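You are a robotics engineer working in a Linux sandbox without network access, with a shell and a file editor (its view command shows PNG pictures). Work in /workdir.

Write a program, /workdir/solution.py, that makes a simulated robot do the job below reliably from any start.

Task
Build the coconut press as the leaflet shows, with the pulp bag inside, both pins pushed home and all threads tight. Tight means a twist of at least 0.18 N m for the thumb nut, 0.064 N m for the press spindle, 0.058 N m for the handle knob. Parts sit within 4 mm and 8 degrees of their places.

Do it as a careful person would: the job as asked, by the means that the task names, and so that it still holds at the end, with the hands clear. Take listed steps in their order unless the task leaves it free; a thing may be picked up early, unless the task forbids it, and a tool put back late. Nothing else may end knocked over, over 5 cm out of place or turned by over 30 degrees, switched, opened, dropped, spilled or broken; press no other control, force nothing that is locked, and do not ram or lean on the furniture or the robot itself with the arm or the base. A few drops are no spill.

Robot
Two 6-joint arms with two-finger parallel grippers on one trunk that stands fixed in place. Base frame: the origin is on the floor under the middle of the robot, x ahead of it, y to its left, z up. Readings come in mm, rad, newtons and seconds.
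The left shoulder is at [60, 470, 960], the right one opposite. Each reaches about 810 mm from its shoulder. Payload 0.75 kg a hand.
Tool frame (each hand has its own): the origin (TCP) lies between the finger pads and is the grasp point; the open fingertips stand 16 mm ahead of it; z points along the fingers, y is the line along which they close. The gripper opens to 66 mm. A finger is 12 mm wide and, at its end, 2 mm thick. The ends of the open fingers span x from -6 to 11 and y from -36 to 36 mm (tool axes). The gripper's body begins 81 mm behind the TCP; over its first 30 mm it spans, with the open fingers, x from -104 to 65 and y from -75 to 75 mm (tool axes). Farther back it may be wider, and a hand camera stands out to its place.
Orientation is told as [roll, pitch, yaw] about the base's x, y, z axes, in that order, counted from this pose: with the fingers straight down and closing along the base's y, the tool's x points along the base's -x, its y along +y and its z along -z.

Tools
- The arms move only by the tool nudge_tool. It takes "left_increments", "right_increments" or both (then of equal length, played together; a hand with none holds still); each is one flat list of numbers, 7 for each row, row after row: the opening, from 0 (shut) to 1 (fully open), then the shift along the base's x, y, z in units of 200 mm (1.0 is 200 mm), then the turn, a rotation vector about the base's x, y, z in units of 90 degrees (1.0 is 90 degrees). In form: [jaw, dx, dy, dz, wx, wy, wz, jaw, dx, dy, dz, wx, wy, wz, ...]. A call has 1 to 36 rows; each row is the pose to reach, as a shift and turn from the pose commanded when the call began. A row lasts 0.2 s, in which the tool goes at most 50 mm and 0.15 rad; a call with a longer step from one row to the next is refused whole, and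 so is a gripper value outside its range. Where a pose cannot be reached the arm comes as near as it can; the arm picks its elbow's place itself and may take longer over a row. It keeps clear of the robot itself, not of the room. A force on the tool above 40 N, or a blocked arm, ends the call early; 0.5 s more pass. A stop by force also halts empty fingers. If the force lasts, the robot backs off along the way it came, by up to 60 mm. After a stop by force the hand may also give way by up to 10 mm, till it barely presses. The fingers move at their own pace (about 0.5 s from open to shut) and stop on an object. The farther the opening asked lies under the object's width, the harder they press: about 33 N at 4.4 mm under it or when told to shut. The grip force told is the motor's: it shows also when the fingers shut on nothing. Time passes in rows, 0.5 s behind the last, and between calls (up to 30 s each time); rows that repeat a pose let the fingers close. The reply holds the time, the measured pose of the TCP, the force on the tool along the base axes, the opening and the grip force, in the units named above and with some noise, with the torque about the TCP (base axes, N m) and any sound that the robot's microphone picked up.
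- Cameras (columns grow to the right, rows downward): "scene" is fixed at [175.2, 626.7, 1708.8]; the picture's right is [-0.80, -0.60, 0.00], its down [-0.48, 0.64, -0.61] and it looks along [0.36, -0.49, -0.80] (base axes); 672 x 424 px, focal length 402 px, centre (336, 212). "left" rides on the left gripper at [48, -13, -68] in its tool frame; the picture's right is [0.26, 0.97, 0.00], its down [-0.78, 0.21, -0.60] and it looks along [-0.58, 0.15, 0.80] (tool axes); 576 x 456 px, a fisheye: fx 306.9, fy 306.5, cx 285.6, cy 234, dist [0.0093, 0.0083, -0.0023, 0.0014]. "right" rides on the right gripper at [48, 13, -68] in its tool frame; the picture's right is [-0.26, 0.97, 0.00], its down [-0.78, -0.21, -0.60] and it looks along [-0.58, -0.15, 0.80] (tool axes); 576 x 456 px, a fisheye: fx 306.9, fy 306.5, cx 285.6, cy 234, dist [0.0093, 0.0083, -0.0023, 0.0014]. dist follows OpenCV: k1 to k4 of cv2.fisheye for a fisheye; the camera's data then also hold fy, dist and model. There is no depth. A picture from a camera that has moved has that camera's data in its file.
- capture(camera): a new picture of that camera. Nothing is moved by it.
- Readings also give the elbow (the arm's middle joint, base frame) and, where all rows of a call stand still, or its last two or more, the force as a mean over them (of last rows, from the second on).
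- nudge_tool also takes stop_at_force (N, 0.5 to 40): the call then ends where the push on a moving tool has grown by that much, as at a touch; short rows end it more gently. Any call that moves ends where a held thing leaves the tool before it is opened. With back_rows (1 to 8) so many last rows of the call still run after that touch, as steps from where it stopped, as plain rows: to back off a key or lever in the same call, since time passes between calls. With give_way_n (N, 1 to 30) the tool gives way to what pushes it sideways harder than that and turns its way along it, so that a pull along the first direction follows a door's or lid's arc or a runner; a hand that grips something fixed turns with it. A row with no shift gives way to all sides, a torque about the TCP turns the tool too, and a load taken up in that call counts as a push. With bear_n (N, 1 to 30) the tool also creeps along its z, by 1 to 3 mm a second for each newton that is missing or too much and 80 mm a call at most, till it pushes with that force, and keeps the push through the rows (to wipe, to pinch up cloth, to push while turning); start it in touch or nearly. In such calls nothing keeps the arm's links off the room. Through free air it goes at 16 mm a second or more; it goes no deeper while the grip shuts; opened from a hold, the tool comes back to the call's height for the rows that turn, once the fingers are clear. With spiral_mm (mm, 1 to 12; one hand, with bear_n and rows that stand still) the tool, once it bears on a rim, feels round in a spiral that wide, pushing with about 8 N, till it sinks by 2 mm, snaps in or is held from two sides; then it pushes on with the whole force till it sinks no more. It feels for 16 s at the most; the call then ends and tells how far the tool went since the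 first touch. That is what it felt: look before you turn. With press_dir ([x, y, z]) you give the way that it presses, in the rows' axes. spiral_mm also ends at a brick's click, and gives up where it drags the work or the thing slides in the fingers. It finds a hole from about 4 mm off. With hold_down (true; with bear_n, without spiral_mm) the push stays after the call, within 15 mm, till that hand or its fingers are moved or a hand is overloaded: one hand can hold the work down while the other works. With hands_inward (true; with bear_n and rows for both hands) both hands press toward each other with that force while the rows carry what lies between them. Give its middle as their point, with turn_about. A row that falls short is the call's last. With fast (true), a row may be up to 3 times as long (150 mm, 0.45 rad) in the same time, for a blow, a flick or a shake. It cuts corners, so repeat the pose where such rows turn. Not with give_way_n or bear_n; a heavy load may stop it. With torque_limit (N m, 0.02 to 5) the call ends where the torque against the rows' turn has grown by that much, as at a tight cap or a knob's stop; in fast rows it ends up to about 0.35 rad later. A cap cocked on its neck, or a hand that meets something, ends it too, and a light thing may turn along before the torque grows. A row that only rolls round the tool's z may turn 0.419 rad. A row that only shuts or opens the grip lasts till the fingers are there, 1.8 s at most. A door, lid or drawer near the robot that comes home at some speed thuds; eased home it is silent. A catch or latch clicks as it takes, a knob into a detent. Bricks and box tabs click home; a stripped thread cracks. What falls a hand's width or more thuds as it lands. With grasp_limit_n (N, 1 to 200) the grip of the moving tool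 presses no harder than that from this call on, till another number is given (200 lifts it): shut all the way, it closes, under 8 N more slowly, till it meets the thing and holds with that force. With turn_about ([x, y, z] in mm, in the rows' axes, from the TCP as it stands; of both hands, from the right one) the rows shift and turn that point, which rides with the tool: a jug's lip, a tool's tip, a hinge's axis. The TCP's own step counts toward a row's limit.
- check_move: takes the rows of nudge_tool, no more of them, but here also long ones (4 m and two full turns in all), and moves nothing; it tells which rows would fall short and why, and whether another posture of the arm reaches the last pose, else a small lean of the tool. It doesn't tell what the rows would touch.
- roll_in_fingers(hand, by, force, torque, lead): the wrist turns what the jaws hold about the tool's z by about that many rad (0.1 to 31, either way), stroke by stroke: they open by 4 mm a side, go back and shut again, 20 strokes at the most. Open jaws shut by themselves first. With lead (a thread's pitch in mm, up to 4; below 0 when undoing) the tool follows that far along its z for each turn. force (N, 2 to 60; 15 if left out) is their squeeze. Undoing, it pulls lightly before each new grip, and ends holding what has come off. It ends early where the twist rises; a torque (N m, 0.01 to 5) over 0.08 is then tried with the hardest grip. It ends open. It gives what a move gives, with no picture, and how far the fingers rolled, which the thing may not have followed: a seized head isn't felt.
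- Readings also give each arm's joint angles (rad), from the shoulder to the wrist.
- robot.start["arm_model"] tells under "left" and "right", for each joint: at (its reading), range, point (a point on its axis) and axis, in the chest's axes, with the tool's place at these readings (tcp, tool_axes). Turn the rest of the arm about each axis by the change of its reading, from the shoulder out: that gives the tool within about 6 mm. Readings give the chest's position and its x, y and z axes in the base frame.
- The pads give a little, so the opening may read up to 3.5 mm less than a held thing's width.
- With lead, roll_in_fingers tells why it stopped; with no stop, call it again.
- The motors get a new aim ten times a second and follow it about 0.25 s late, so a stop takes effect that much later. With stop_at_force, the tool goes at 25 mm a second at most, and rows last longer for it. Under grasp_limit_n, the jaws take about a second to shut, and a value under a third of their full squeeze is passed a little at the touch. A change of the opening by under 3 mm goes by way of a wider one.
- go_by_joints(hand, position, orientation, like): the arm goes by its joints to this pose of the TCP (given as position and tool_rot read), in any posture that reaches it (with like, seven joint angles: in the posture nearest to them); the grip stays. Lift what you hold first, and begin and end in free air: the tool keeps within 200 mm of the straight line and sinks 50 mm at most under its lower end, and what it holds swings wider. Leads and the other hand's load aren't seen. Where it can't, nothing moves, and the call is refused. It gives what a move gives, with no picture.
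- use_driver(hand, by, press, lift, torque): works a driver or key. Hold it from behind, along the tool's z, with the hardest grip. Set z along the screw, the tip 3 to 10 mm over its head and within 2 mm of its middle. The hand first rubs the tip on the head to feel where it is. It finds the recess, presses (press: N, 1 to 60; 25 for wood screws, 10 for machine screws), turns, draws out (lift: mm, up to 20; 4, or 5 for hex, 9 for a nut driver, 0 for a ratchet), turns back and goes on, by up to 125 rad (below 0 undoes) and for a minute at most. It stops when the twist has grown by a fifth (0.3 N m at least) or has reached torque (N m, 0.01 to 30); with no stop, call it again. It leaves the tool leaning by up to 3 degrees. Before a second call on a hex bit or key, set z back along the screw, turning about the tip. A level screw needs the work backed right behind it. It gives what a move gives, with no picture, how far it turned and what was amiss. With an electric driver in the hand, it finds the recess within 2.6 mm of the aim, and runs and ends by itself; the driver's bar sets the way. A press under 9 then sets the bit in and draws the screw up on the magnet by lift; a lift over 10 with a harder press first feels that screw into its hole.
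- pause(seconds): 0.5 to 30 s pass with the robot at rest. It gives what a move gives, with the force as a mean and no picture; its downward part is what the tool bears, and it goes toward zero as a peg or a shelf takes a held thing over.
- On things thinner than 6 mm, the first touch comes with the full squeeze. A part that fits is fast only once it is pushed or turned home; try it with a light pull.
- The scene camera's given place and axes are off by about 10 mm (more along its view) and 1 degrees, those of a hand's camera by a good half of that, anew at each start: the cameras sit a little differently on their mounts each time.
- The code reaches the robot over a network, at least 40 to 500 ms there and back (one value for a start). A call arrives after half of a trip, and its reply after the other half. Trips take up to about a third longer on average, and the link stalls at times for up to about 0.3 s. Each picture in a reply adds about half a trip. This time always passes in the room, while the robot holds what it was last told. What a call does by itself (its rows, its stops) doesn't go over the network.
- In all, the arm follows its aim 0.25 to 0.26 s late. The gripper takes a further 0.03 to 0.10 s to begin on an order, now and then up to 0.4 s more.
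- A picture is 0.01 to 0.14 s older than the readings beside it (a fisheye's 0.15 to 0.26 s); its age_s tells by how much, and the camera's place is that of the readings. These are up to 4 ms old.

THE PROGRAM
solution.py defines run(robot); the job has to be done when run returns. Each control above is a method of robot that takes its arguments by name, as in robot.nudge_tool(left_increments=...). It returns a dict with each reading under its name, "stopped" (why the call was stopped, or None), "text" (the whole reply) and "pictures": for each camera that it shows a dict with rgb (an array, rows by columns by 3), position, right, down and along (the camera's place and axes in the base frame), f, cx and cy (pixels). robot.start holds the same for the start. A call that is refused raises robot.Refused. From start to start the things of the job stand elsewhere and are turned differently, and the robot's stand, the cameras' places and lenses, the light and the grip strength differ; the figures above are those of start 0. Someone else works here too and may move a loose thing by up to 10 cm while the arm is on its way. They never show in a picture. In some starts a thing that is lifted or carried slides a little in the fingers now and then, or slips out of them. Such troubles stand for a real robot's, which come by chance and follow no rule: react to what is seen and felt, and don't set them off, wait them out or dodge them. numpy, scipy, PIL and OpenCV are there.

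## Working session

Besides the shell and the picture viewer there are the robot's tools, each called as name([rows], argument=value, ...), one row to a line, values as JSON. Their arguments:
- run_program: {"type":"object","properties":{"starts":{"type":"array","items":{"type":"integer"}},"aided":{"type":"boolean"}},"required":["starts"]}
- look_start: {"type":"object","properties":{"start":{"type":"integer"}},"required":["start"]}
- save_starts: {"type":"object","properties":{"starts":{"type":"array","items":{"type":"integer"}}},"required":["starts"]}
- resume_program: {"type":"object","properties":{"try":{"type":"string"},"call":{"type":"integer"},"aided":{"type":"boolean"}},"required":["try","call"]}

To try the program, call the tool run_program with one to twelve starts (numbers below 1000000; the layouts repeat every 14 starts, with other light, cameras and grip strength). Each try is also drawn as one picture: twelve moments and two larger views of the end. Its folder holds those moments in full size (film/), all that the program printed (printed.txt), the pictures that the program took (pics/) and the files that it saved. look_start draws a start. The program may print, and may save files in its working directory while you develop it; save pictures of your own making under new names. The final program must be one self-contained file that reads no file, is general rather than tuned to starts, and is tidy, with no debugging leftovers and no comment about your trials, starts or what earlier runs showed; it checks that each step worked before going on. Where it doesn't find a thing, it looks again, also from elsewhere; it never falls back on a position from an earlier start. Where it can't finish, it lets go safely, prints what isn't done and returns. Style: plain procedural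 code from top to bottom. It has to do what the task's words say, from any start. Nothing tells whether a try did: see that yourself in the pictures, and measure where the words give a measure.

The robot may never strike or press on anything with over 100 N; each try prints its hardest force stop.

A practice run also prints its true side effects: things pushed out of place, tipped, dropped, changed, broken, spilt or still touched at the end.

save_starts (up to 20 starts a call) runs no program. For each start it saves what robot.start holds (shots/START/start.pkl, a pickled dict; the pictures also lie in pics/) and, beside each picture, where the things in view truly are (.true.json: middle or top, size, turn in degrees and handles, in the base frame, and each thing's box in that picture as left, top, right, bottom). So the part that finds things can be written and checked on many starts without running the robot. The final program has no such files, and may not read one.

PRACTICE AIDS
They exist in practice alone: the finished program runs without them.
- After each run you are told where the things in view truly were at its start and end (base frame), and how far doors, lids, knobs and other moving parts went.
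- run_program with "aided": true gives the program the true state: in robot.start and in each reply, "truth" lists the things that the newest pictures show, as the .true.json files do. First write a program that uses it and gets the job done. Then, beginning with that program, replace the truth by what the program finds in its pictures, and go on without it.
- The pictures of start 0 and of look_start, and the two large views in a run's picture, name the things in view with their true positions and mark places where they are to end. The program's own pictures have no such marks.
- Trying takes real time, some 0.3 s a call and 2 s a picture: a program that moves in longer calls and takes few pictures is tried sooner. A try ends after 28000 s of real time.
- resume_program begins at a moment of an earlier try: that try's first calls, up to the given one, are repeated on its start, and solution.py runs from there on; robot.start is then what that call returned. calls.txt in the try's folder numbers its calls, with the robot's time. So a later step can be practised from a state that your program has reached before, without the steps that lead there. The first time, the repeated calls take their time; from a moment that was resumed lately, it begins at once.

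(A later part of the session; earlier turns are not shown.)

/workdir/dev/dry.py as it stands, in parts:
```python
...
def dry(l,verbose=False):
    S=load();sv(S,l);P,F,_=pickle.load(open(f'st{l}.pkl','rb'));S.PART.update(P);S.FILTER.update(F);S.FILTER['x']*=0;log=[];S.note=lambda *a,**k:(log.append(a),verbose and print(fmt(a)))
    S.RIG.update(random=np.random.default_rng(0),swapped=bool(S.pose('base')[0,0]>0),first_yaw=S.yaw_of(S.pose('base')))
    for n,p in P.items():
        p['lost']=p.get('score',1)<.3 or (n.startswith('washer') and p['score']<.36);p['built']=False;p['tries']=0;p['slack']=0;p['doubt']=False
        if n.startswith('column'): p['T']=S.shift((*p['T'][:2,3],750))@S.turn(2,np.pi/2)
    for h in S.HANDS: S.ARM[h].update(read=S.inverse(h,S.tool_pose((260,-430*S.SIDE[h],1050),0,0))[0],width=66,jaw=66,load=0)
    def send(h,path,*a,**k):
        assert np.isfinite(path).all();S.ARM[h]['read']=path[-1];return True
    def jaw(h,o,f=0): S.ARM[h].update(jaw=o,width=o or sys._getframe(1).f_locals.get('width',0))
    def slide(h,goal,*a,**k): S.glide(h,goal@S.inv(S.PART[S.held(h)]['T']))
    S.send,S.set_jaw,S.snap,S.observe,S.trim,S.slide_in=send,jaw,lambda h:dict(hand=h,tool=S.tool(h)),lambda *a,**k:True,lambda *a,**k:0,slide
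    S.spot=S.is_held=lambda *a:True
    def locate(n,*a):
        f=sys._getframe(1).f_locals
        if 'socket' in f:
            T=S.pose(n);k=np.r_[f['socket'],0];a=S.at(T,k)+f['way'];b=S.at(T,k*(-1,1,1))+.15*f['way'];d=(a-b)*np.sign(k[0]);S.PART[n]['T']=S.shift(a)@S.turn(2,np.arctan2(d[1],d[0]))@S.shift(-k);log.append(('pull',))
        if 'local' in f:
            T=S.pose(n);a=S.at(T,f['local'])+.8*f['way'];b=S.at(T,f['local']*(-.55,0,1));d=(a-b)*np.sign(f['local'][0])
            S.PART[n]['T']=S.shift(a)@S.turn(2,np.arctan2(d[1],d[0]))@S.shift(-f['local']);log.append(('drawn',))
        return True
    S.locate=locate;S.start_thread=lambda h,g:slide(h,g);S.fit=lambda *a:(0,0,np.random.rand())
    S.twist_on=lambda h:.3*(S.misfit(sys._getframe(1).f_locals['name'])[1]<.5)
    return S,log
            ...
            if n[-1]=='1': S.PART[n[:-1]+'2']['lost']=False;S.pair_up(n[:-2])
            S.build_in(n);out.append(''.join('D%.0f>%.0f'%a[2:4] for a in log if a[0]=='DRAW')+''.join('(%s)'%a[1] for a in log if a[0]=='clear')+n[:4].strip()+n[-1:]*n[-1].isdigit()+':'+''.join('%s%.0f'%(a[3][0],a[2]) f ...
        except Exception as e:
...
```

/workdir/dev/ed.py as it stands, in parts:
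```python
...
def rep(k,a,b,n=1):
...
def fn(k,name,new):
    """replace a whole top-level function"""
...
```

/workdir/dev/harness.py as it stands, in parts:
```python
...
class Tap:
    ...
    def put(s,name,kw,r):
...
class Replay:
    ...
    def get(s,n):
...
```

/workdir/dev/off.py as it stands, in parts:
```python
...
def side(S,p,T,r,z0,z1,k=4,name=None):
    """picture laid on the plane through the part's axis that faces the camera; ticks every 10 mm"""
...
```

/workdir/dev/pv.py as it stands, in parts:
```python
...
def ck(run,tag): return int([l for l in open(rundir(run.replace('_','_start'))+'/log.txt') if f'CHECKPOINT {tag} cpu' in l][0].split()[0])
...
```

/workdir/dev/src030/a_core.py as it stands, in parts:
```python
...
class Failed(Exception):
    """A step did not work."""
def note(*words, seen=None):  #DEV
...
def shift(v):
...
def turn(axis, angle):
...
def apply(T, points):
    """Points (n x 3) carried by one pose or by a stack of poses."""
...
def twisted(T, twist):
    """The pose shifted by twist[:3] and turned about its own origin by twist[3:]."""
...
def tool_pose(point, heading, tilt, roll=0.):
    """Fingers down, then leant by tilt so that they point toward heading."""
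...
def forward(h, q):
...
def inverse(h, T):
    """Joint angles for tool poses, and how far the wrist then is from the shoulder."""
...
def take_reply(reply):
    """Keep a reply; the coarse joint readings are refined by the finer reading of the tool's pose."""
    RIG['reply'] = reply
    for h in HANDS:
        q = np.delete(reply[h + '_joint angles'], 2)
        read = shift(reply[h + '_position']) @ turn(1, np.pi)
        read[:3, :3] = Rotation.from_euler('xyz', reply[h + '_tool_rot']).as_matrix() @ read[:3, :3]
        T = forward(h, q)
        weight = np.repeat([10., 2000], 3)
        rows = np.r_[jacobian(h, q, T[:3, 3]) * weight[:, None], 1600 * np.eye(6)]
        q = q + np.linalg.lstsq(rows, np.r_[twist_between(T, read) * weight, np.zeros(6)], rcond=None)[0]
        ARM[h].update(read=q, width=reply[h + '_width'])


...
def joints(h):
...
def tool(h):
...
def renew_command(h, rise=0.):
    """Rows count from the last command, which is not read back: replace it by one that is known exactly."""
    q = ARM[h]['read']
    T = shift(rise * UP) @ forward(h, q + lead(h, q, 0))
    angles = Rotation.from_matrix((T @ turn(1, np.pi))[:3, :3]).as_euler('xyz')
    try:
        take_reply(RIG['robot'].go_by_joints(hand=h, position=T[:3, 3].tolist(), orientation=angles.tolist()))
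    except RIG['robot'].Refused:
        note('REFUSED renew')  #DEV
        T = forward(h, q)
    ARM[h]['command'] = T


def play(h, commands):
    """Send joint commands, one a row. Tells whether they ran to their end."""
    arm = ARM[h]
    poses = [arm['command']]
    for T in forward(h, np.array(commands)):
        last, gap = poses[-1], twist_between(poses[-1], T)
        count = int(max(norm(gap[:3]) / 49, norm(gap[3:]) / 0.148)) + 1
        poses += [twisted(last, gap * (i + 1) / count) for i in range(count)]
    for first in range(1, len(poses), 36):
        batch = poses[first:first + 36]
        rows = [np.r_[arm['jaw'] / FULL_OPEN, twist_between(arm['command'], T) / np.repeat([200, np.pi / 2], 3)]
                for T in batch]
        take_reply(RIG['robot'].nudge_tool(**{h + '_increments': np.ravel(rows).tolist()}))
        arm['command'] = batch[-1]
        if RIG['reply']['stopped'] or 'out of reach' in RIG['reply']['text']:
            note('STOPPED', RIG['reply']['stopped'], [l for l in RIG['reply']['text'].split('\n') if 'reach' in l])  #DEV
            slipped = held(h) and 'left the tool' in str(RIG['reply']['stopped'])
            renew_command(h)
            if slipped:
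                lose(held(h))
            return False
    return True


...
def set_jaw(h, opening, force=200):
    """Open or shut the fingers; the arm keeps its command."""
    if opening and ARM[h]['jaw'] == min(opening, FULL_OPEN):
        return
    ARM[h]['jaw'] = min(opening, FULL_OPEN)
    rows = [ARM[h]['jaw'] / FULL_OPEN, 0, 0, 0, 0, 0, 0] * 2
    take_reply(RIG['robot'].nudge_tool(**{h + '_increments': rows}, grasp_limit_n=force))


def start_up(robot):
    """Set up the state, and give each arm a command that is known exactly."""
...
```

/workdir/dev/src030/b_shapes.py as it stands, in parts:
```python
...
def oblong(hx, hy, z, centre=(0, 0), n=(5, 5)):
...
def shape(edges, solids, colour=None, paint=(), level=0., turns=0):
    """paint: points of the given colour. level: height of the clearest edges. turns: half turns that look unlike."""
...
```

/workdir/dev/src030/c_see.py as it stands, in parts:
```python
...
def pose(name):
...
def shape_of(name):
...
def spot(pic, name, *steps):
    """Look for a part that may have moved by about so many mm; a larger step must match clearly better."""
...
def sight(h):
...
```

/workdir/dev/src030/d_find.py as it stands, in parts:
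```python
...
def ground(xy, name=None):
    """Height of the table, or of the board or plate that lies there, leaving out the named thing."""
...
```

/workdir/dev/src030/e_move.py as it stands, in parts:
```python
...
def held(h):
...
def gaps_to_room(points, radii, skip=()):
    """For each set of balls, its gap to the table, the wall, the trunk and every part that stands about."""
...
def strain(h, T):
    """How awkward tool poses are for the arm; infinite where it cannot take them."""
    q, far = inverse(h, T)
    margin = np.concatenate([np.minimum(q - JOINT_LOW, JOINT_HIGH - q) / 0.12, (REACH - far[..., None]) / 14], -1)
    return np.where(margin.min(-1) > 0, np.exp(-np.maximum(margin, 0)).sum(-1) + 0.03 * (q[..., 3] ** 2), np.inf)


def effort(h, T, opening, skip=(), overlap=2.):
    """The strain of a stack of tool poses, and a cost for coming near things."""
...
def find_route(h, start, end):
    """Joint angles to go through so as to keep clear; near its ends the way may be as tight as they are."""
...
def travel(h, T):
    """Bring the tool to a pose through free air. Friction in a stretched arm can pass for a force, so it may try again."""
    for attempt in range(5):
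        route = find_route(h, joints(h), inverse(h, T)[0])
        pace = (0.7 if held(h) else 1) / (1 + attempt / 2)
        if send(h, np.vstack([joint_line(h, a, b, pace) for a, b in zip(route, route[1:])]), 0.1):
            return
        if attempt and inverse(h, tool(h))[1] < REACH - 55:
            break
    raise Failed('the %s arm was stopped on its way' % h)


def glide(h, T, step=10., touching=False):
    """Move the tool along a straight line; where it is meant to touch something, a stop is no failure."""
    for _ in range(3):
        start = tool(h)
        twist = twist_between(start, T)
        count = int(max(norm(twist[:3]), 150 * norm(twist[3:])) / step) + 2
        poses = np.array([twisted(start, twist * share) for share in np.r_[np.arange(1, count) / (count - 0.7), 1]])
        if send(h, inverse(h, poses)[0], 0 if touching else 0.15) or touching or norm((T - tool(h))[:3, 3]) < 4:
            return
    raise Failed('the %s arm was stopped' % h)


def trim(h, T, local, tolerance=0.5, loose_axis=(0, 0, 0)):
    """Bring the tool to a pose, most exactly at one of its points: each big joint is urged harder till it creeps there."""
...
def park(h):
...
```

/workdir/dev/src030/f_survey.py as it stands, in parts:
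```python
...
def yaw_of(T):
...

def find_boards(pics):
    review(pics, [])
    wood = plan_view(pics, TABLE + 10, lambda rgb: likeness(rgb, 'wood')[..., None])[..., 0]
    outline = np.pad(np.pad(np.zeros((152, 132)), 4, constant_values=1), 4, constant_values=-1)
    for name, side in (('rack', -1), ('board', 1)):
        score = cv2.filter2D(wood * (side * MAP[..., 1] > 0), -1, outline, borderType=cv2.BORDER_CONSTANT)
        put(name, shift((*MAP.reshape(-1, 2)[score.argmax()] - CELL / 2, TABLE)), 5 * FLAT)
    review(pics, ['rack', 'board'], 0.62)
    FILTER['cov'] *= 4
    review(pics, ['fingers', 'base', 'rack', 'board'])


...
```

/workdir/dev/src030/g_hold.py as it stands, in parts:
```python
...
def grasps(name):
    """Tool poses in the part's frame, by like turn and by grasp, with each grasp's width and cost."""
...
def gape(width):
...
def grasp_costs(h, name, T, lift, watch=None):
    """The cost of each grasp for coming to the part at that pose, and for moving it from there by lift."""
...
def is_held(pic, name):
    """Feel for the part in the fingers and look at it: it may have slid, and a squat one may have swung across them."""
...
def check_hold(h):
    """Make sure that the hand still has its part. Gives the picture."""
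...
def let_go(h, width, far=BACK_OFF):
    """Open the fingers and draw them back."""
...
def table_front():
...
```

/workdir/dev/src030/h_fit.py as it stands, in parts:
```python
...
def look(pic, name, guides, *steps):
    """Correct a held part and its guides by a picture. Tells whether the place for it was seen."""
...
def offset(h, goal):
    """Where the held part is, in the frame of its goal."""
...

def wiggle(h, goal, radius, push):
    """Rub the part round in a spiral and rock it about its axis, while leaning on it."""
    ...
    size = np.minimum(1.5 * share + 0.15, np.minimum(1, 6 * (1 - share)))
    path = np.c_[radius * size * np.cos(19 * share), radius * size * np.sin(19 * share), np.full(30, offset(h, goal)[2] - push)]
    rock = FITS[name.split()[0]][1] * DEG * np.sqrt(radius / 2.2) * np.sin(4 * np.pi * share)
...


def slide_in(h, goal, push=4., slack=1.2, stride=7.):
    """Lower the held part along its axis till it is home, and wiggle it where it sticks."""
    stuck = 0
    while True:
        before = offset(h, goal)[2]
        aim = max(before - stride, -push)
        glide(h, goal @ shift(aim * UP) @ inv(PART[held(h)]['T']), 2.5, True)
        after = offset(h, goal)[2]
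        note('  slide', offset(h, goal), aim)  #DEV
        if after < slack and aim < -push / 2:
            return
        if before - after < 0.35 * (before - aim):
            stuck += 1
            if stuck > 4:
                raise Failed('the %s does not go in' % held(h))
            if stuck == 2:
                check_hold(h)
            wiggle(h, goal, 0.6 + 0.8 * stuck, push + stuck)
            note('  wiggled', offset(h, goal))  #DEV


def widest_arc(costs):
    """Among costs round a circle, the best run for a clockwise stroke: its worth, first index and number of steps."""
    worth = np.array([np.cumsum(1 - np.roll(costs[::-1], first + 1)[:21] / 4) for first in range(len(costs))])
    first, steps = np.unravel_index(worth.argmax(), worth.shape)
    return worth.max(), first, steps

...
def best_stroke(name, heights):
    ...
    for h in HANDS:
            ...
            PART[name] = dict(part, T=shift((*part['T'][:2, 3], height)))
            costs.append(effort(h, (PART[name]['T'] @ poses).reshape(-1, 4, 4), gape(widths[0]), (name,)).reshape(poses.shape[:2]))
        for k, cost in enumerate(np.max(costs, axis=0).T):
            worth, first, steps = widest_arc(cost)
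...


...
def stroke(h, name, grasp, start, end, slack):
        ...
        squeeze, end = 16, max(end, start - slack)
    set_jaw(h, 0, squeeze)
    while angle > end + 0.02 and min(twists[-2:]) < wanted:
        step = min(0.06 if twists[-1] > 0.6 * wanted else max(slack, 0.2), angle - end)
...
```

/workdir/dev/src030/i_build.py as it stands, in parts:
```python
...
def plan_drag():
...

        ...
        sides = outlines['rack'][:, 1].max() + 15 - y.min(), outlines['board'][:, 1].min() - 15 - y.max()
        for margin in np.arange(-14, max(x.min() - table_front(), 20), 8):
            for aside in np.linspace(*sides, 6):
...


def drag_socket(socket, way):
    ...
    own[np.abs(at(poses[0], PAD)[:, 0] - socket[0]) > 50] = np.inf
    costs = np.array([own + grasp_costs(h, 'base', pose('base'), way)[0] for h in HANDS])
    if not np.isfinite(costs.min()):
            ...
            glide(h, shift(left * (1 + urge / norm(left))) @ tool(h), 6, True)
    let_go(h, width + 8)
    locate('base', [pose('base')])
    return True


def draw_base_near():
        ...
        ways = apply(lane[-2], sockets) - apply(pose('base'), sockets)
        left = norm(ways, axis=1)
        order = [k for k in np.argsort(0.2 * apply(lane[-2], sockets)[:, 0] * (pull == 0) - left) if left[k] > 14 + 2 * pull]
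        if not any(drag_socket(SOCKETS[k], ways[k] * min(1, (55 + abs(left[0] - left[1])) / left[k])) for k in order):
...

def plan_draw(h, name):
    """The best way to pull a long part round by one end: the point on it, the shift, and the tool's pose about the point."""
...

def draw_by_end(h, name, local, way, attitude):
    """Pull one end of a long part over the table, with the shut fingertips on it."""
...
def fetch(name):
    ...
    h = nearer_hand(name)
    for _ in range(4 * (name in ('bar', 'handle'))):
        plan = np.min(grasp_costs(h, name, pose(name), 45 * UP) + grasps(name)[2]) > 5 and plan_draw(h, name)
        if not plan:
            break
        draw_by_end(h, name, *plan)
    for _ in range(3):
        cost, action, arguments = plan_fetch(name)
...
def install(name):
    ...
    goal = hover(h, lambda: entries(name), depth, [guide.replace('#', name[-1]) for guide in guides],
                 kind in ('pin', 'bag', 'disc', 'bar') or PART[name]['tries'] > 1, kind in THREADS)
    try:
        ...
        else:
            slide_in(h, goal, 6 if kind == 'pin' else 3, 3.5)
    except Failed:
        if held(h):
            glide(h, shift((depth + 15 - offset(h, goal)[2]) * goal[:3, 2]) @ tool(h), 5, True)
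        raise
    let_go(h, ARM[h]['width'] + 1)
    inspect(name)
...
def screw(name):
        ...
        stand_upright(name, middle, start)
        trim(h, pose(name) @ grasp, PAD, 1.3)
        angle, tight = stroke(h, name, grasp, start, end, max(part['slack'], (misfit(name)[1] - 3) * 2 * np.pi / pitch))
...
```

```bash
cd /workdir/dev; python - <<'E'
from ed import *
# A: command bookkeeping
rep('a','''    ARM[h]['command'] = T


def play''','''    ARM[h].update(command=T, exact=not fell_short())


def fell_short():
    return bool(RIG['reply'].get('stopped')) or 'out of reach' in RIG['reply'].get('text', '')


def play''')
rep('a','''        note('REFUSED renew')  #DEV
        T = forward(h, q)
    ARM[h].update(command=T, exact=not fell_short())
''','''        note('REFUSED renew')  #DEV
        ARM[h].update(command=forward(h, q), exact=False)
''')
rep('a','''orientation=angles.tolist()))
''','''orientation=angles.tolist()))
        ARM[h].update(command=T, exact=rise > 0 and not fell_short())
''')
rep('a','''"""Rows count from the last command, which is not read back: replace it by one that is known exactly."""''',
'''"""Rows count from the last command, which is not read back: replace it by a known one. In free air that is exact."""''')
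rep('a',"if RIG['reply']['stopped'] or 'out of reach' in RIG['reply']['text']:","if fell_short():")
rep('a','''grasp_limit_n=force))
''','''grasp_limit_n=force))
    if fell_short():
        renew_command(h)
''')
# B: reach
rep('e','''    return np.where(margin.min(-1) > 0, np.exp(-np.maximum(margin, 0)).sum(-1) + 0.03 * (q[..., 3] ** 2), np.inf)
''','''    nearness = np.exp(-np.maximum(margin, 0))
    return np.where(margin.min(-1) > 0, nearness.sum(-1) + 2.5 * nearness[..., -1] ** 3 + 0.03 * q[..., 3] ** 2, np.inf)


def within_reach(h, T):
    """The tool pose, leant toward the shoulder if the arm would be stretched too far."""
    for _ in range(12):
        if inverse(h, T)[1] > REACH:
            axis = np.cross(T[:3, 2], T[:3, 3] - SHOULDER[h])
            T = twisted(T, np.r_[0, 0, 0, 0.02 * axis / norm(axis)])
    return T
''')
rep('e','''    for attempt in range(5):
        route = find_route(h, joints(h), inverse(h, T)[0])
''','''    for attempt in range(5):
        if not ARM[h]['exact'] and inverse(h, tool(h))[1] < REACH - 25:
            renew_command(h, 0.5)
        route = find_route(h, joints(h), inverse(h, within_reach(h, T))[0])
''')
rep('e','''is no failure."""
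    for _ in range(3):''','''is no failure."""
    T = within_reach(h, T)
    for _ in range(3):''')
rep('i','''    for h in HANDS:
        if not held(h) and tool(h)[2, 3] < 1020:''','''    for h in HANDS:
        ARM[h]['exact'] = False
        if not held(h) and tool(h)[2, 3] < 1020:''')
rep('h','''            costs.append(effort(h, (PART[name]['T'] @ poses).reshape(-1, 4, 4), gape(widths[0]), (name,)).reshape(poses.shape[:2]))
''','''            tools = PART[name]['T'] @ poses
            costs.append(effort(h, tools.reshape(-1, 4, 4), gape(widths[0]), (name,)).reshape(poses.shape[:2])
                         + np.exp((inverse(h, tools)[1] - REACH + 16) / 3))
''')
# boards
rep('f','''    for name, side in (('rack', -1), ('board', 1)):
        score = cv2.filter2D(wood * (side * MAP[..., 1] > 0), -1, outline, borderType=cv2.BORDER_CONSTANT)
        put(name, shift((*MAP.reshape(-1, 2)[score.argmax()] - CELL / 2, TABLE)), 5 * FLAT)
''','''    scores = [cv2.filter2D(wood * (side * MAP[..., 1] > 0), -1, outline, borderType=cv2.BORDER_CONSTANT) for side in (-1, 1)]
    row = np.max(scores, axis=2).sum(0).argmax()
    for name, score in zip(('rack', 'board'), scores):
        put(name, shift((*MAP[row, score[row].argmax()] - CELL / 2, TABLE)), 5 * FLAT)
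''')
rep('f','''def find_boards(pics):
''','''def find_boards(pics):
    """Find the two boards, which lie side by side."""
''')
# C: drag
rep('i',"np.arange(-14, max(x.min() - table_front(), 20), 8)","np.arange(2, max(x.min() - table_front(), 20), 8)")
rep('i',"grasp_costs(h, 'base', pose('base'), way)[0]","grasp_costs(h, 'base', pose('base'), way * (1 + 30 / norm(way)))[0]")
rep('i','''    let_go(h, width + 8)
    locate('base', [pose('base')])
''','''    moved = (way + tool(h)[:3, 3] - goal) * (1, 1, 0)
    let_go(h, width + 8)
    PART['base']['T'] = shift(0.8 * moved) @ pose('base')
    PART['base']['doubt'] = True
    locate('base', [pose('base')])
''')
rep('i','''        left = norm(ways, axis=1)
        order''','''        ways[:, 0] = np.maximum(ways[:, 0], table_front() - apply(pose('base'), shape_of('base')['edges'][:, :3])[:, 0].min())
        left = norm(ways, axis=1)
        order''')
# D: sliding in
rep('h','def wiggle(h, goal, radius, push):','def wiggle(h, goal, radius, level):')
rep('h',"np.full(30, offset(h, goal)[2] - push)]","np.full(30, level)]")
fn('h','slide_in','''
def slide_in(h, goal, push=4., slack=1.2, stride=7.):
    """Lower the held part along its axis till it is home. Where it sticks it is wiggled, and lifted for a new look."""
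    def go_to(level):
        glide(h, goal @ shift(level * UP) @ inv(PART[held(h)]['T']), 2.5, True)

    stuck = 0
    while True:
        before = offset(h, goal)[2]
        aim = max(before - stride, -push)
        go_to(aim)
        after = offset(h, goal)[2]
        note('  slide', offset(h, goal), aim)  #DEV
        if after < slack and aim < -push / 2:
            return
        if before - after < 0.35 * (before - aim):
            stuck += 1
            if stuck > 4:
                raise Failed('the %s does not go in' % held(h))
            if stuck == 2:
                go_to(after + 4)
                check_hold(h)
                go_to(after + 3)
            wiggle(h, goal, 0.6 + 0.8 * stuck, after - push - stuck)
            note('  wiggled', offset(h, goal))  #DEV
''')
rep('i',"kind in ('pin', 'bag', 'disc', 'bar') or","kind in ('column', 'pin', 'bag', 'disc', 'bar') or")
rep('i','''            slide_in(h, goal, 6 if kind == 'pin' else 3, 3.5)
''','''            slide_in(h, goal, 6 if kind == 'pin' else 3, 3.5)
            seen = is_held(sight(h), name)
            note('  inside', seen, offset(h, goal))  #DEV
            if norm(offset(h, goal)[:2]) > 9 or (kind == 'column' and not seen):
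                raise Failed('the %s went beside its place' % name)
''')
# F
rep('h','''    set_jaw(h, 0, squeeze)
    while angle''','''    set_jaw(h, 0, squeeze)
    while ARM[h]['width'] > 15 and angle''')
rep('i',"trim(h, pose(name) @ grasp, PAD, 1.3)","trim(h, pose(name) @ grasp, PAD, 1.8 if part['slack'] > 2 else 1.3)")
# E: draws
fn('i','plan_draw','''
def plan_draws(h, name):
    """Search for the fewest pulls at the ends of a long part that bring it within easy reach; it trails and slides round
    what it meets. Yields the first pulls of such ways, best first: the end and its shift. Places are complex numbers."""
    poses, _, own = grasps(name)
    wrists, corner = at(poses[:, own < 2.3], -WRIST_TO_TCP * UP).reshape(-1, 3), shape_of(name)['edges'][:, :3].max(0)
    outline, T = oblong(*corner[:2], 0, n=(24, 2))[:, :3], pose(name)
    level = max(T[2, 3], ground(apply(T, 0.7 * outline)[:, :2]).max())
    room = gaps_to_room(np.insert(MAP, 2, level + 4, axis=2).reshape(-1, 1, 3), 0, (name,)).min(0).reshape(MAP.shape[:2])
    shoulder = complex(*SHOULDER[h][:2])

    def gap(middle, axis):
        cell = (middle[..., None] + axis[..., None] * (outline[:, :2] @ (1, 1j)) - complex(*MAP[0, 0])) / CELL
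        return room.take(np.ravel_multi_index(np.int32([cell.real + 0.5, cell.imag + 0.5]), room.shape, mode='clip')).min(-1)

    def stretch(middle, axis):
        level_part = np.abs(middle[:, None] + axis[:, None] * (wrists[:, :2] @ (1, 1j)) - shoulder)
        return np.hypot(level_part, level + 45 + wrists[:, 2] - SHOULDER[h][2]).min(1)

    ends, ways = np.array(np.meshgrid((-0.85 * corner[0], 0.85 * corner[0]), np.outer((35, 80), np.exp(1j * DEG * ROUND[::2])))).reshape(2, -1)
    middle, axis, first = np.array([complex(*T[:2, 3])]), np.exp([1j * yaw_of(T)]), np.array([-1])
    tightest = min(gap(middle, axis)[0], 0) - 2
    for _ in range(5):
        state, pull = np.nonzero((np.abs(middle[:, None] + axis[:, None] * ends + ways * [[[0]], [[1]]] - shoulder).max(0) < 765)
                                 & (np.cos(np.angle(ways / ends / axis[:, None])) > -0.5))
        axis, point, first = axis[state], middle[state] + axis[state] * ends[pull], np.where(first[state] < 0, pull, first[state])
        for _ in range(6):
            point = point + ways[pull] / 7
            axes = np.exp(1j * (np.angle(axis + ways[pull] / 9 / ends[pull])[:, None] + (0, -0.04, 0.04)))
            free = gap(point[:, None] - ends[pull, None] * axes, axes) > tightest
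            axis, point, pull, first = [each[free.any(1)] for each in (np.choose(free.argmax(1), axes.T), point, pull, first)]
        middle = point - ends[pull] * axis
        far = stretch(middle, axis)
        order = np.argsort(far)
        for k in dict.fromkeys(first[order][far[order] < REACH - 22]):
            yield corner * UP + (ends[k].real, 0, 0), np.array([ways[k].real, ways[k].imag, 0])
        unlike = order[np.unique(np.c_[middle.real / 30, middle.imag / 30, np.angle(axis) / 0.25][order].round(), axis=0, return_index=True)[1]]
        middle, axis, first = middle[unlike], axis[unlike], first[unlike]
''')
fn('i','draw_by_end','''
def draw_by_end(h, name, local, way):
    """Pull one end of a long part over the table, with the shut fingertips on it. Tells whether the arm could."""
    heading, tilt = np.array(np.meshgrid(ROUND, ANY_TILT)).reshape(2, -1) * DEG
    tools = tool_pose((0, 0, 0), heading, tilt) @ shift(-np.c_[3 + 4 * np.sign(tilt), 0 * tilt, 16 + 0 * tilt])
    steps = at(pose(name), local) + [-5 * UP, 25 * UP, way - 5 * UP, way + 25 * UP]
    cost = sum(effort(h, shift(step) @ tools, 0, (name,)) for step in steps) + tilt ** 2
    if cost.min() > 9:
        return False
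    note('DRAW', name, cost.min(), local, way)  #DEV
    park(OTHER[h])
    set_jaw(h, 30)
    travel(h, shift(steps[1]) @ tools[cost.argmin()])
    if spot(sight(h), name, 2, 5):
        T = shift(at(pose(name), local)) @ tools[cost.argmin()]
        set_jaw(h, 0)
        glide(h, shift(2 * UP) @ T, 5)
        steps = [share * way - 13 * UP for share in np.linspace(0, 1, 16)] + [way, way + 15 * UP, way + 30 * UP]
        send(h, inverse(h, shift(steps[:1] + steps) @ T)[0])
        set_jaw(h, 40)
    locate(name, [shift(way / 3) @ pose(name), pose(name)])
    return True
''')
rep('i','''    for _ in range(4 * (name in ('bar', 'handle'))):
        plan = np.min(grasp_costs(h, name, pose(name), 45 * UP) + grasps(name)[2]) > 5 and plan_draw(h, name)
        if not plan:
            break
        draw_by_end(h, name, *plan)
''','''    for draws in range(7 * (name in ('bar', 'handle'))):
        is_easy = np.min(grasp_costs(h, name, pose(name), 45 * UP) + grasps(name)[2]) < 5 + draws
        if is_easy or not any(draw_by_end(h, name, *pull) for pull in plan_draws(h, name)):
            break
''')
rep('i','''    for _ in range(5):
        state, pull''','''    for _ in range(5 * (stretch(middle, axis)[0] > REACH - 25)):
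        state, pull''')
E
python - <<'E'
s=open('/workdir/dev/dry.py').read()
s=s.replace("width=66,jaw=66,load=0)","width=66,jaw=66,load=0,exact=True)")
s=s.replace("assert np.isfinite(path).all();","assert np.isfinite(path).all();far=S.inverse(h,S.forward(h,path))[1].max();far>590 and log.append(('far',far));((path<S.JOINT_LOW-.03)|(path>S.JOINT_HIGH+.03)).any() and log.append(('far',999));")
s=s.replace("''.join('D%.0f>%.0f'%a[2:4] for a in log if a[0]=='DRAW')","''.join('D' for a in log if a[0]=='DRAW')")
s=s.replace("if a[0]=='STROKE'))","if a[0]=='STROKE')+''.join('^%d'%a[1] for a in sorted(a for a in log if a[0]=='far')[-1:]))")
s=s.replace("T=S.pose(n);k=np.r_[f['socket'],0]","T=S.shift(-.8*f['moved'])@S.pose(n);S.PART[n]['doubt']=False;k=np.r_[f['socket'],0]")
s=s.replace("(-.55,0,1)","(-.3,0,1)")
open('/workdir/dev/dry.py','w').write(s)
E
cat > dr.py <<'E'
from pv import *
I=[]
for r in ['030_43','030_43b','030_42','030_36','030_52','027_41']:
    S=state(r[:6],ck(r[:6],'bar'));ex=[]
    if r[-1]=='b': S.PART['bar']['T']=S.shift((691.4,-171.6,741))@S.turn(2,-86*S.DEG)
    T0=S.pose('bar');S.park=lambda h:1/0
    for k in range(7):
        c=np.min(S.grasp_costs('right','bar',S.pose('bar'),45*S.UP)+S.grasps('bar')[2])
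        if c<5+k: break
        t=time.time();got=None
        for p in S.plan_draws('right','bar'):
            try: S.draw_by_end('right','bar',*p)
            except ZeroDivisionError: got=p;break
        print(r,round(c,1),got,round(time.time()-t,1))
        if not got: break
        T=S.pose('bar');a=S.at(T,p[0])+.85*p[1];b=S.at(T,p[0]*(-.4,0,1));d=(a-b)*np.sign(p[0][0])
        T=S.shift(a)@S.turn(2,np.arctan2(d[1],d[0]))@S.shift(-p[0]);T[2,3]=S.ground(T[None,:2,3])[0]+1 if r[:6]=='030_43' else T[2,3];S.PART['bar']['T']=T;ex.append(('bar',T))
    print(r,'end',round(c,1));S.PART['bar']['T']=T0;I.append(plan(S,ex)[:450,150:])
cv2.imwrite('/workdir/pics/a.png',np.vstack([np.hstack(I[i:i+2]) for i in range(0,len(I),2)]))
E
time python dr.py
```

```text
030_43 inf (array([-94.3,   0. ,  18. ]), array([-40. , -69.3,   0. ])) 0.4
030_43 inf (array([-94.3,   0. ,  18. ]), array([-30.3,  17.5,   0. ])) 0.4
030_43 end 3.7
030_43b inf (array([-94.3,   0. ,  18. ]), array([-17.5,  30.3,   0. ])) 0.4
030_43b inf (array([94.3,  0. , 18. ]), array([-69.3, -40. ,   0. ])) 0.4
030_43b end 5.8
030_42 inf (array([94.3,  0. , 18. ]), array([-17.5,  30.3,   0. ])) 0.6
030_42 inf (array([-94.3,   0. ,  18. ]), array([-40. , -69.3,   0. ])) 0.3
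030_42 inf (array([-94.3,   0. ,  18. ]), array([-80.,   0.,   0.])) 0.4
030_42 8.5 (array([-94.3,   0. ,  18. ]), array([-80.,   0.,   0.])) 0.4
030_42 end 2.8
030_36 inf (array([-94.3,   0. ,  18. ]), array([-69.3, -40. ,   0. ])) 0.4
030_36 14.1 (array([-94.3,   0. ,  18. ]), array([-40. , -69.3,   0. ])) 0.4
030_36 10.6 (array([-94.3,   0. ,  18. ]), array([-80.,   0.,   0.])) 0.4
030_36 end 5.6
030_52 inf (array([94.3,  0. , 18. ]), array([-69.3, -40. ,   0. ])) 0.4
030_52 inf (array([94.3,  0. , 18. ]), array([-69.3, -40. ,   0. ])) 0.4
030_52 end 6.0
027_41 7.6 (array([-94.3,   0. ,  18. ]), array([-69.3, -40. ,   0. ])) 0.4
027_41 end 3.8
real	0m6.697s
user	0m6.205s
sys	0m0.471s
```

View /workdir/pics/a.png

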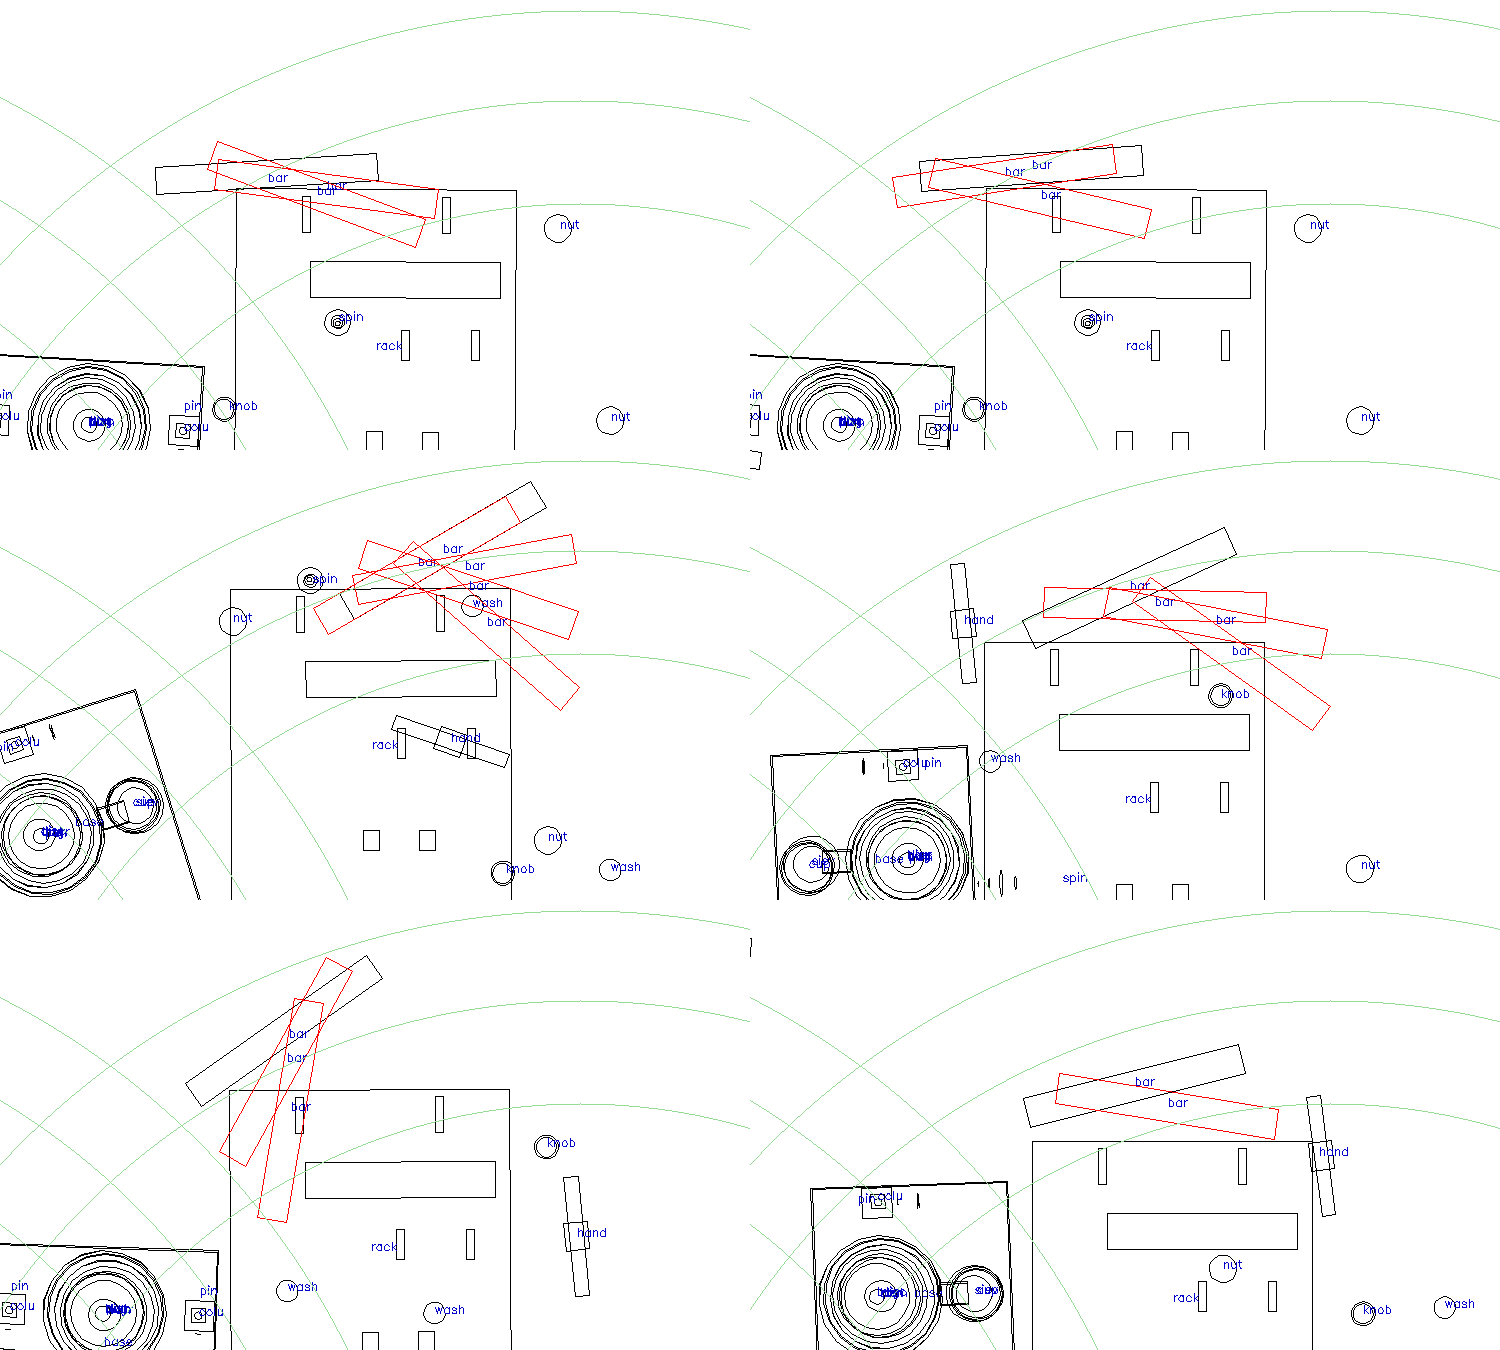

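```bash
cd /workdir/dev; python - <<'E'
from ed import *
fn('i','plan_draws','''
def plan_draws(h, name):
    """Search for the fewest pulls at the ends of a long part that bring it within easy reach; it trails and slides round
    what it meets. Yields the first pulls of such ways, best first: the end, its shift and the part's pose afterward."""
    poses, _, own = grasps(name)
    wrists, corner = at(poses[:, own < 2.3], -WRIST_TO_TCP * UP).reshape(-1, 3), shape_of(name)['edges'][:, :3].max(0)
    outline, T, flat = oblong(*corner[:2] - 2, 0, n=(36, 3))[:, :3], pose(name), np.array([1, 1j, 0])
    level = max(T[2, 3], ground(apply(T, 0.7 * outline)[:, :2]).max())
    taken = gaps_to_room(np.insert(MAP, 2, level + 3, axis=2).reshape(-1, 1, 3), 0, (name,)).min(0) < 0

    def placed(points, middle, axis):
        return middle[..., None] + axis[..., None] * (points @ flat)

    def overlap(middle, axis):
        cell = (placed(outline, middle, axis) - complex(*MAP[0, 0])) / CELL + 0.5 + 0.5j
        return taken[np.ravel_multi_index(np.int32([cell.real, cell.imag]), MAP.shape[:2], mode='clip')].sum(-1)

    def stretch(middle, axis):
        return np.hypot(np.abs(placed(wrists, middle - SHOULDER[h] @ flat, axis)), level + 45 + wrists[:, 2] - SHOULDER[h][2]).min(1)

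    ends, ways = np.repeat([-0.85, 0.85], 24) * corner[0], np.outer([35, 80] * 2, np.exp(1j * DEG * ROUND[::2])).ravel()
    middle, axis, first, results = T[None, :3, 3] @ flat, np.exp([1j * yaw_of(T)]), np.array([-1]), {}
    allowed = overlap(middle, axis)[0]
    for _ in range(6 * (stretch(middle, axis)[0] > REACH - 25)):
        points = middle[:, None] + axis[:, None] * ends
        farthest = np.abs([points - SHOULDER[h] @ flat + share * ways for share in (0, 1)]).max(0)
        state, pull = np.nonzero((farthest < 765) & (np.cos(np.angle(ways / ends / axis[:, None])) > -0.5))
        axis, point, first = axis[state], points[state, pull], np.where(first[state] < 0, pull, first[state])
        for _ in range(6):
            point = point + ways[pull] / 7
            axes = np.exp(1j * (np.angle(axis + ways[pull] / 9 / ends[pull])[:, None] + (0, -0.04, 0.04)))
            free = overlap(point[:, None] - ends[pull, None] * axes, axes) <= allowed
            axis, point, pull, first = [each[free.any(1)] for each in (np.choose(free.argmax(1), axes.T), point, pull, first)]
        middle = point - ends[pull] * axis
        results = results or dict(zip(first, shift(np.c_[middle.real, middle.imag, 0 * first + T[2, 3]]) @ turn(2, np.angle(axis))))
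        far = stretch(middle, axis)
        order = np.argsort(far)
        for k in dict.fromkeys(first[order][far[order] < REACH - 22]):
            yield np.array([ends[k], 0, corner[2]]), (ways[k] * flat.conj()).real, results[k]
        cells = np.c_[middle.real / 30, middle.imag / 30, np.angle(axis) / 0.25][order].round()
        unlike = order[np.sort(np.unique(cells, axis=0, return_index=True)[1])[:400]]
        middle, axis, first = middle[unlike], axis[unlike], first[unlike]
''')
rep('i','def draw_by_end(h, name, local, way):','def draw_by_end(h, name, local, way, result):')
rep('i','locate(name, [shift(way / 3) @ pose(name), pose(name)])','locate(name, [result, pose(name)])')
s=open('dr.py').read()
a=s.index("        T=S.pose('bar');a=");b=s.index("    print(r,'end'")
s=s[:a]+"        T=p[2].copy();T[2,3]=min(T[2,3],S.ground(S.apply(T,.7*S.shape_of('bar')['edges'][:,:3])[:,:2]).max()+1);S.PART['bar']['T']=T;ex.append(('bar',T))\n"+s[b:]
open('dr.py','w').write(s.replace("round(c,1),got,","round(c,1),got and (got[0][0],got[1]),"))
s=open('dry.py').read()
a=s.index("            T=S.pose(n);a=S.at(T,f['local'])");b=s.index("        return True\n    S.locate")
open('dry.py','w').write(s[:a]+"            T=f['result'].copy();T[2,3]=min(T[2,3],S.ground(S.apply(T,.7*S.shape_of(n)['edges'][:,:3])[:,:2]).max()+1+9*(T[2,3]>755));S.PART[n]['T']=T\n"+s[b:])
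E
time python dr.py
```

```text
030_43 inf (np.float64(-94.35), array([-40. , -69.3,  -0. ])) 0.4
030_43 end 5.7
030_43b inf (np.float64(-94.35), array([-17.5,  30.3,   0. ])) 0.4
030_43b inf (np.float64(-94.35), array([-17.5,  30.3,   0. ])) 0.4
030_43b inf (np.float64(94.35), array([ 30.3, -17.5,   0. ])) 0.4
030_43b inf (np.float64(-94.35), array([-30.3,  17.5,   0. ])) 0.4
030_43b inf (np.float64(-94.35), array([-69.3, -40. ,  -0. ])) 0.4
030_43b 10.2 (np.float64(-94.35), array([-69.3, -40. ,  -0. ])) 0.4
030_43b 11.7 None 0.3
030_43b end 11.7
030_42 inf (np.float64(94.35), array([-17.5,  30.3,   0. ])) 0.5
030_42 inf (np.float64(-94.35), array([-40. , -69.3,  -0. ])) 0.3
030_42 inf (np.float64(-94.35), array([-69.3, -40. ,  -0. ])) 0.4
030_42 9.0 (np.float64(-94.35), array([-69.3,  40. ,   0. ])) 0.4
030_42 end 4.4
030_36 inf (np.float64(-94.35), array([-40. , -69.3,  -0. ])) 0.4
030_36 inf (np.float64(-94.35), array([-40. , -69.3,  -0. ])) 0.4
030_36 7.8 (np.float64(-94.35), array([-80.,   0.,   0.])) 0.4
030_36 end 3.4
030_52 inf (np.float64(94.35), array([-40. ,  69.3,   0. ])) 0.4
030_52 inf (np.float64(94.35), array([-69.3, -40. ,  -0. ])) 0.4
030_52 11.1 (np.float64(94.35), array([-17.5, -30.3,  -0. ])) 0.4
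030_52 11.7 None 0.3
030_52 end 11.7
027_41 7.6 (np.float64(-94.35), array([-69.3, -40. ,  -0. ])) 0.4
027_41 end 3.6
real	0m8.810s
user	0m8.295s
sys	0m0.504s
```

View /workdir/pics/a.png

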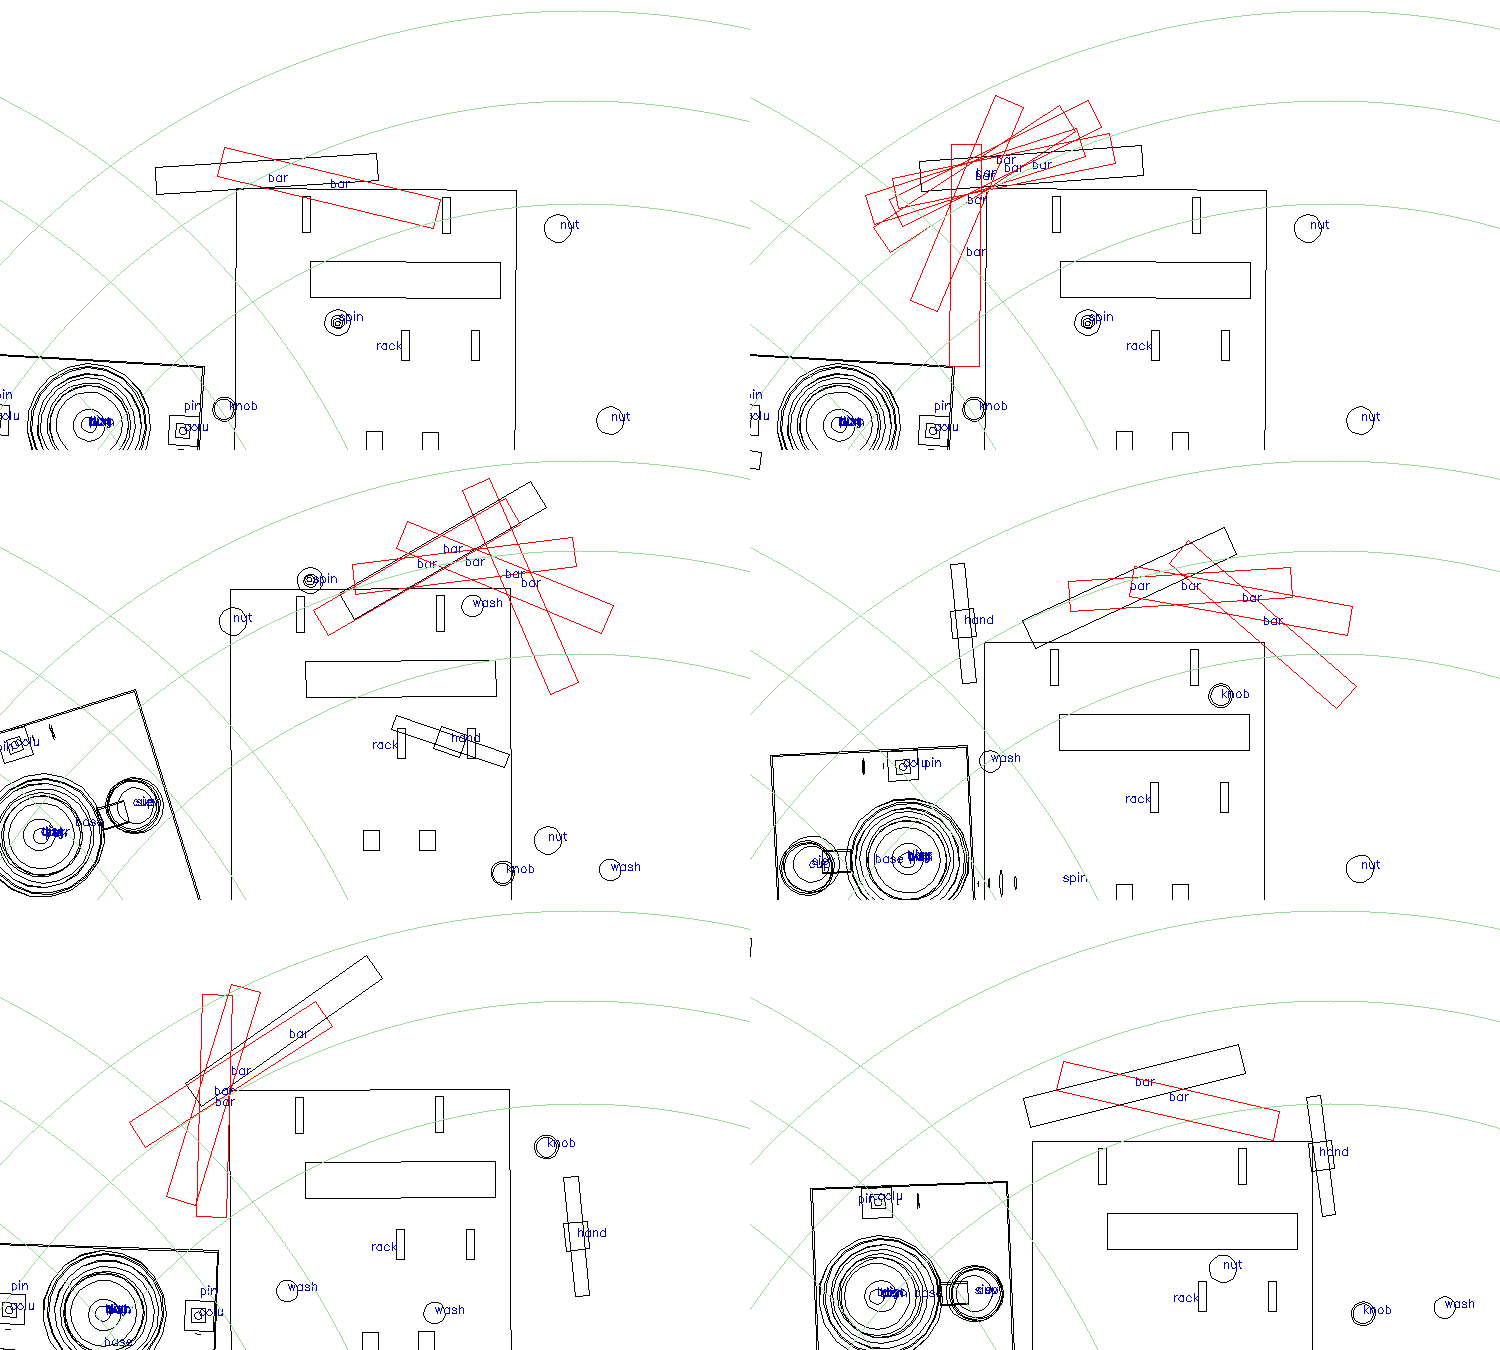

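```bash
cd /workdir/dev; python - <<'E'
from ed import *
rep('i',"np.insert(MAP, 2, level + 3, axis=2)","np.insert(MAP, 2, min(level, TABLE + 10) + 3, axis=2)")
rep('i','''    def overlap(middle, axis):
        cell = (placed(outline, middle, axis)''','''    def overlap(middle, axis, points=outline):
        cell = (placed(points, middle, axis)''')
rep('i','''        return np.hypot(np.abs(placed(wrists, middle - SHOULDER[h] @ flat, axis)), level + 45 + wrists[:, 2] - SHOULDER[h][2]).min(1)
''','''        far = np.hypot(np.abs(placed(wrists, middle - SHOULDER[h] @ flat, axis)), level + wrists[:, 2] - SHOULDER[h][2])
        return np.maximum(far.min(1), REACH - 50) + 30 * (overlap(middle, axis, outline * (0.3, 2.2, 0)) > 0)
''')
rep('i',"allowed = overlap(middle, axis)[0]","allowed = 1.5 * overlap(middle, axis)[0]")
E
time python dr.py | sed 's/np.float64//; s/array//' | tr '\n' ';'; python - <<'E'
from pv import *
for r in ['030_43','030_52','030_42','030_36','027_29']:
    S=state(r,ck(r,'drag'));print(r,S.pose('bar')[:3,3],S.pose('bar')[:3,2]*10)
E
```

```text
030_43 inf ((-94.35), ([-30.3, -17.5,  -0. ])) 0.4;030_43 7.9 ((-94.35), ([-30.3,  17.5,   0. ])) 0.4;030_43 end 3.7;030_43b inf ((94.35), ([ 40. , -69.3,   0. ])) 0.4;030_43b inf ((94.35), ([ -0., -80.,  -0.])) 0.4;030_43b inf ((94.35), ([-40. , -69.3,  -0. ])) 0.4;030_43b 9.1 ((94.35), ([-40. , -69.3,  -0. ])) 0.4;030_43b end 5.7;030_42 inf ((94.35), ([-30.3,  17.5,   0. ])) 0.7;030_42 inf ((-94.35), ([-69.3, -40. ,  -0. ])) 0.4;030_42 inf ((-94.35), ([-40. , -69.3,  -0. ])) 0.4;030_42 10.1 ((-94.35), ([-69.3, -40. ,  -0. ])) 0.4;030_42 end 3.0;030_36 inf ((-94.35), ([-40. , -69.3,  -0. ])) 0.4;030_36 inf ((-94.35), ([-69.3, -40. ,  -0. ])) 0.4;030_36 end 6.2;030_52 inf ((94.35), ([-40. ,  69.3,   0. ])) 0.4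;030_52 inf ((94.35), ([-30.3,  17.5,   0. ])) 0.4;030_52 inf ((94.35), ([-17.5, -30.3,  -0. ])) 0.5;030_52 inf ((94.35), ([-69.3, -40. ,  -0. ])) 0.5;030_52 end 8.7;027_41 7.6 ((-94.35), ([-69.3, -40. ,  -0. ])) 0.3;027_41 end 3.6;030_43 [ 678.5 -157.5  750.4] [4.2 0.4 9.1]
030_52 [ 723.  -178.2  746.9] [3.3 2.4 9.1]
030_42 [ 757.9 -332.6  746.6] [ 0.9 -0.  10. ]
030_36 [ 720.8 -269.5  746.5] [ 0.7 -0.1 10. ]
027_29 [ 688.2 -152.3  746.2] [-4.1 -0.4  9.1]
real	0m8.143s
user	0m7.778s
sys	0m0.359s
```

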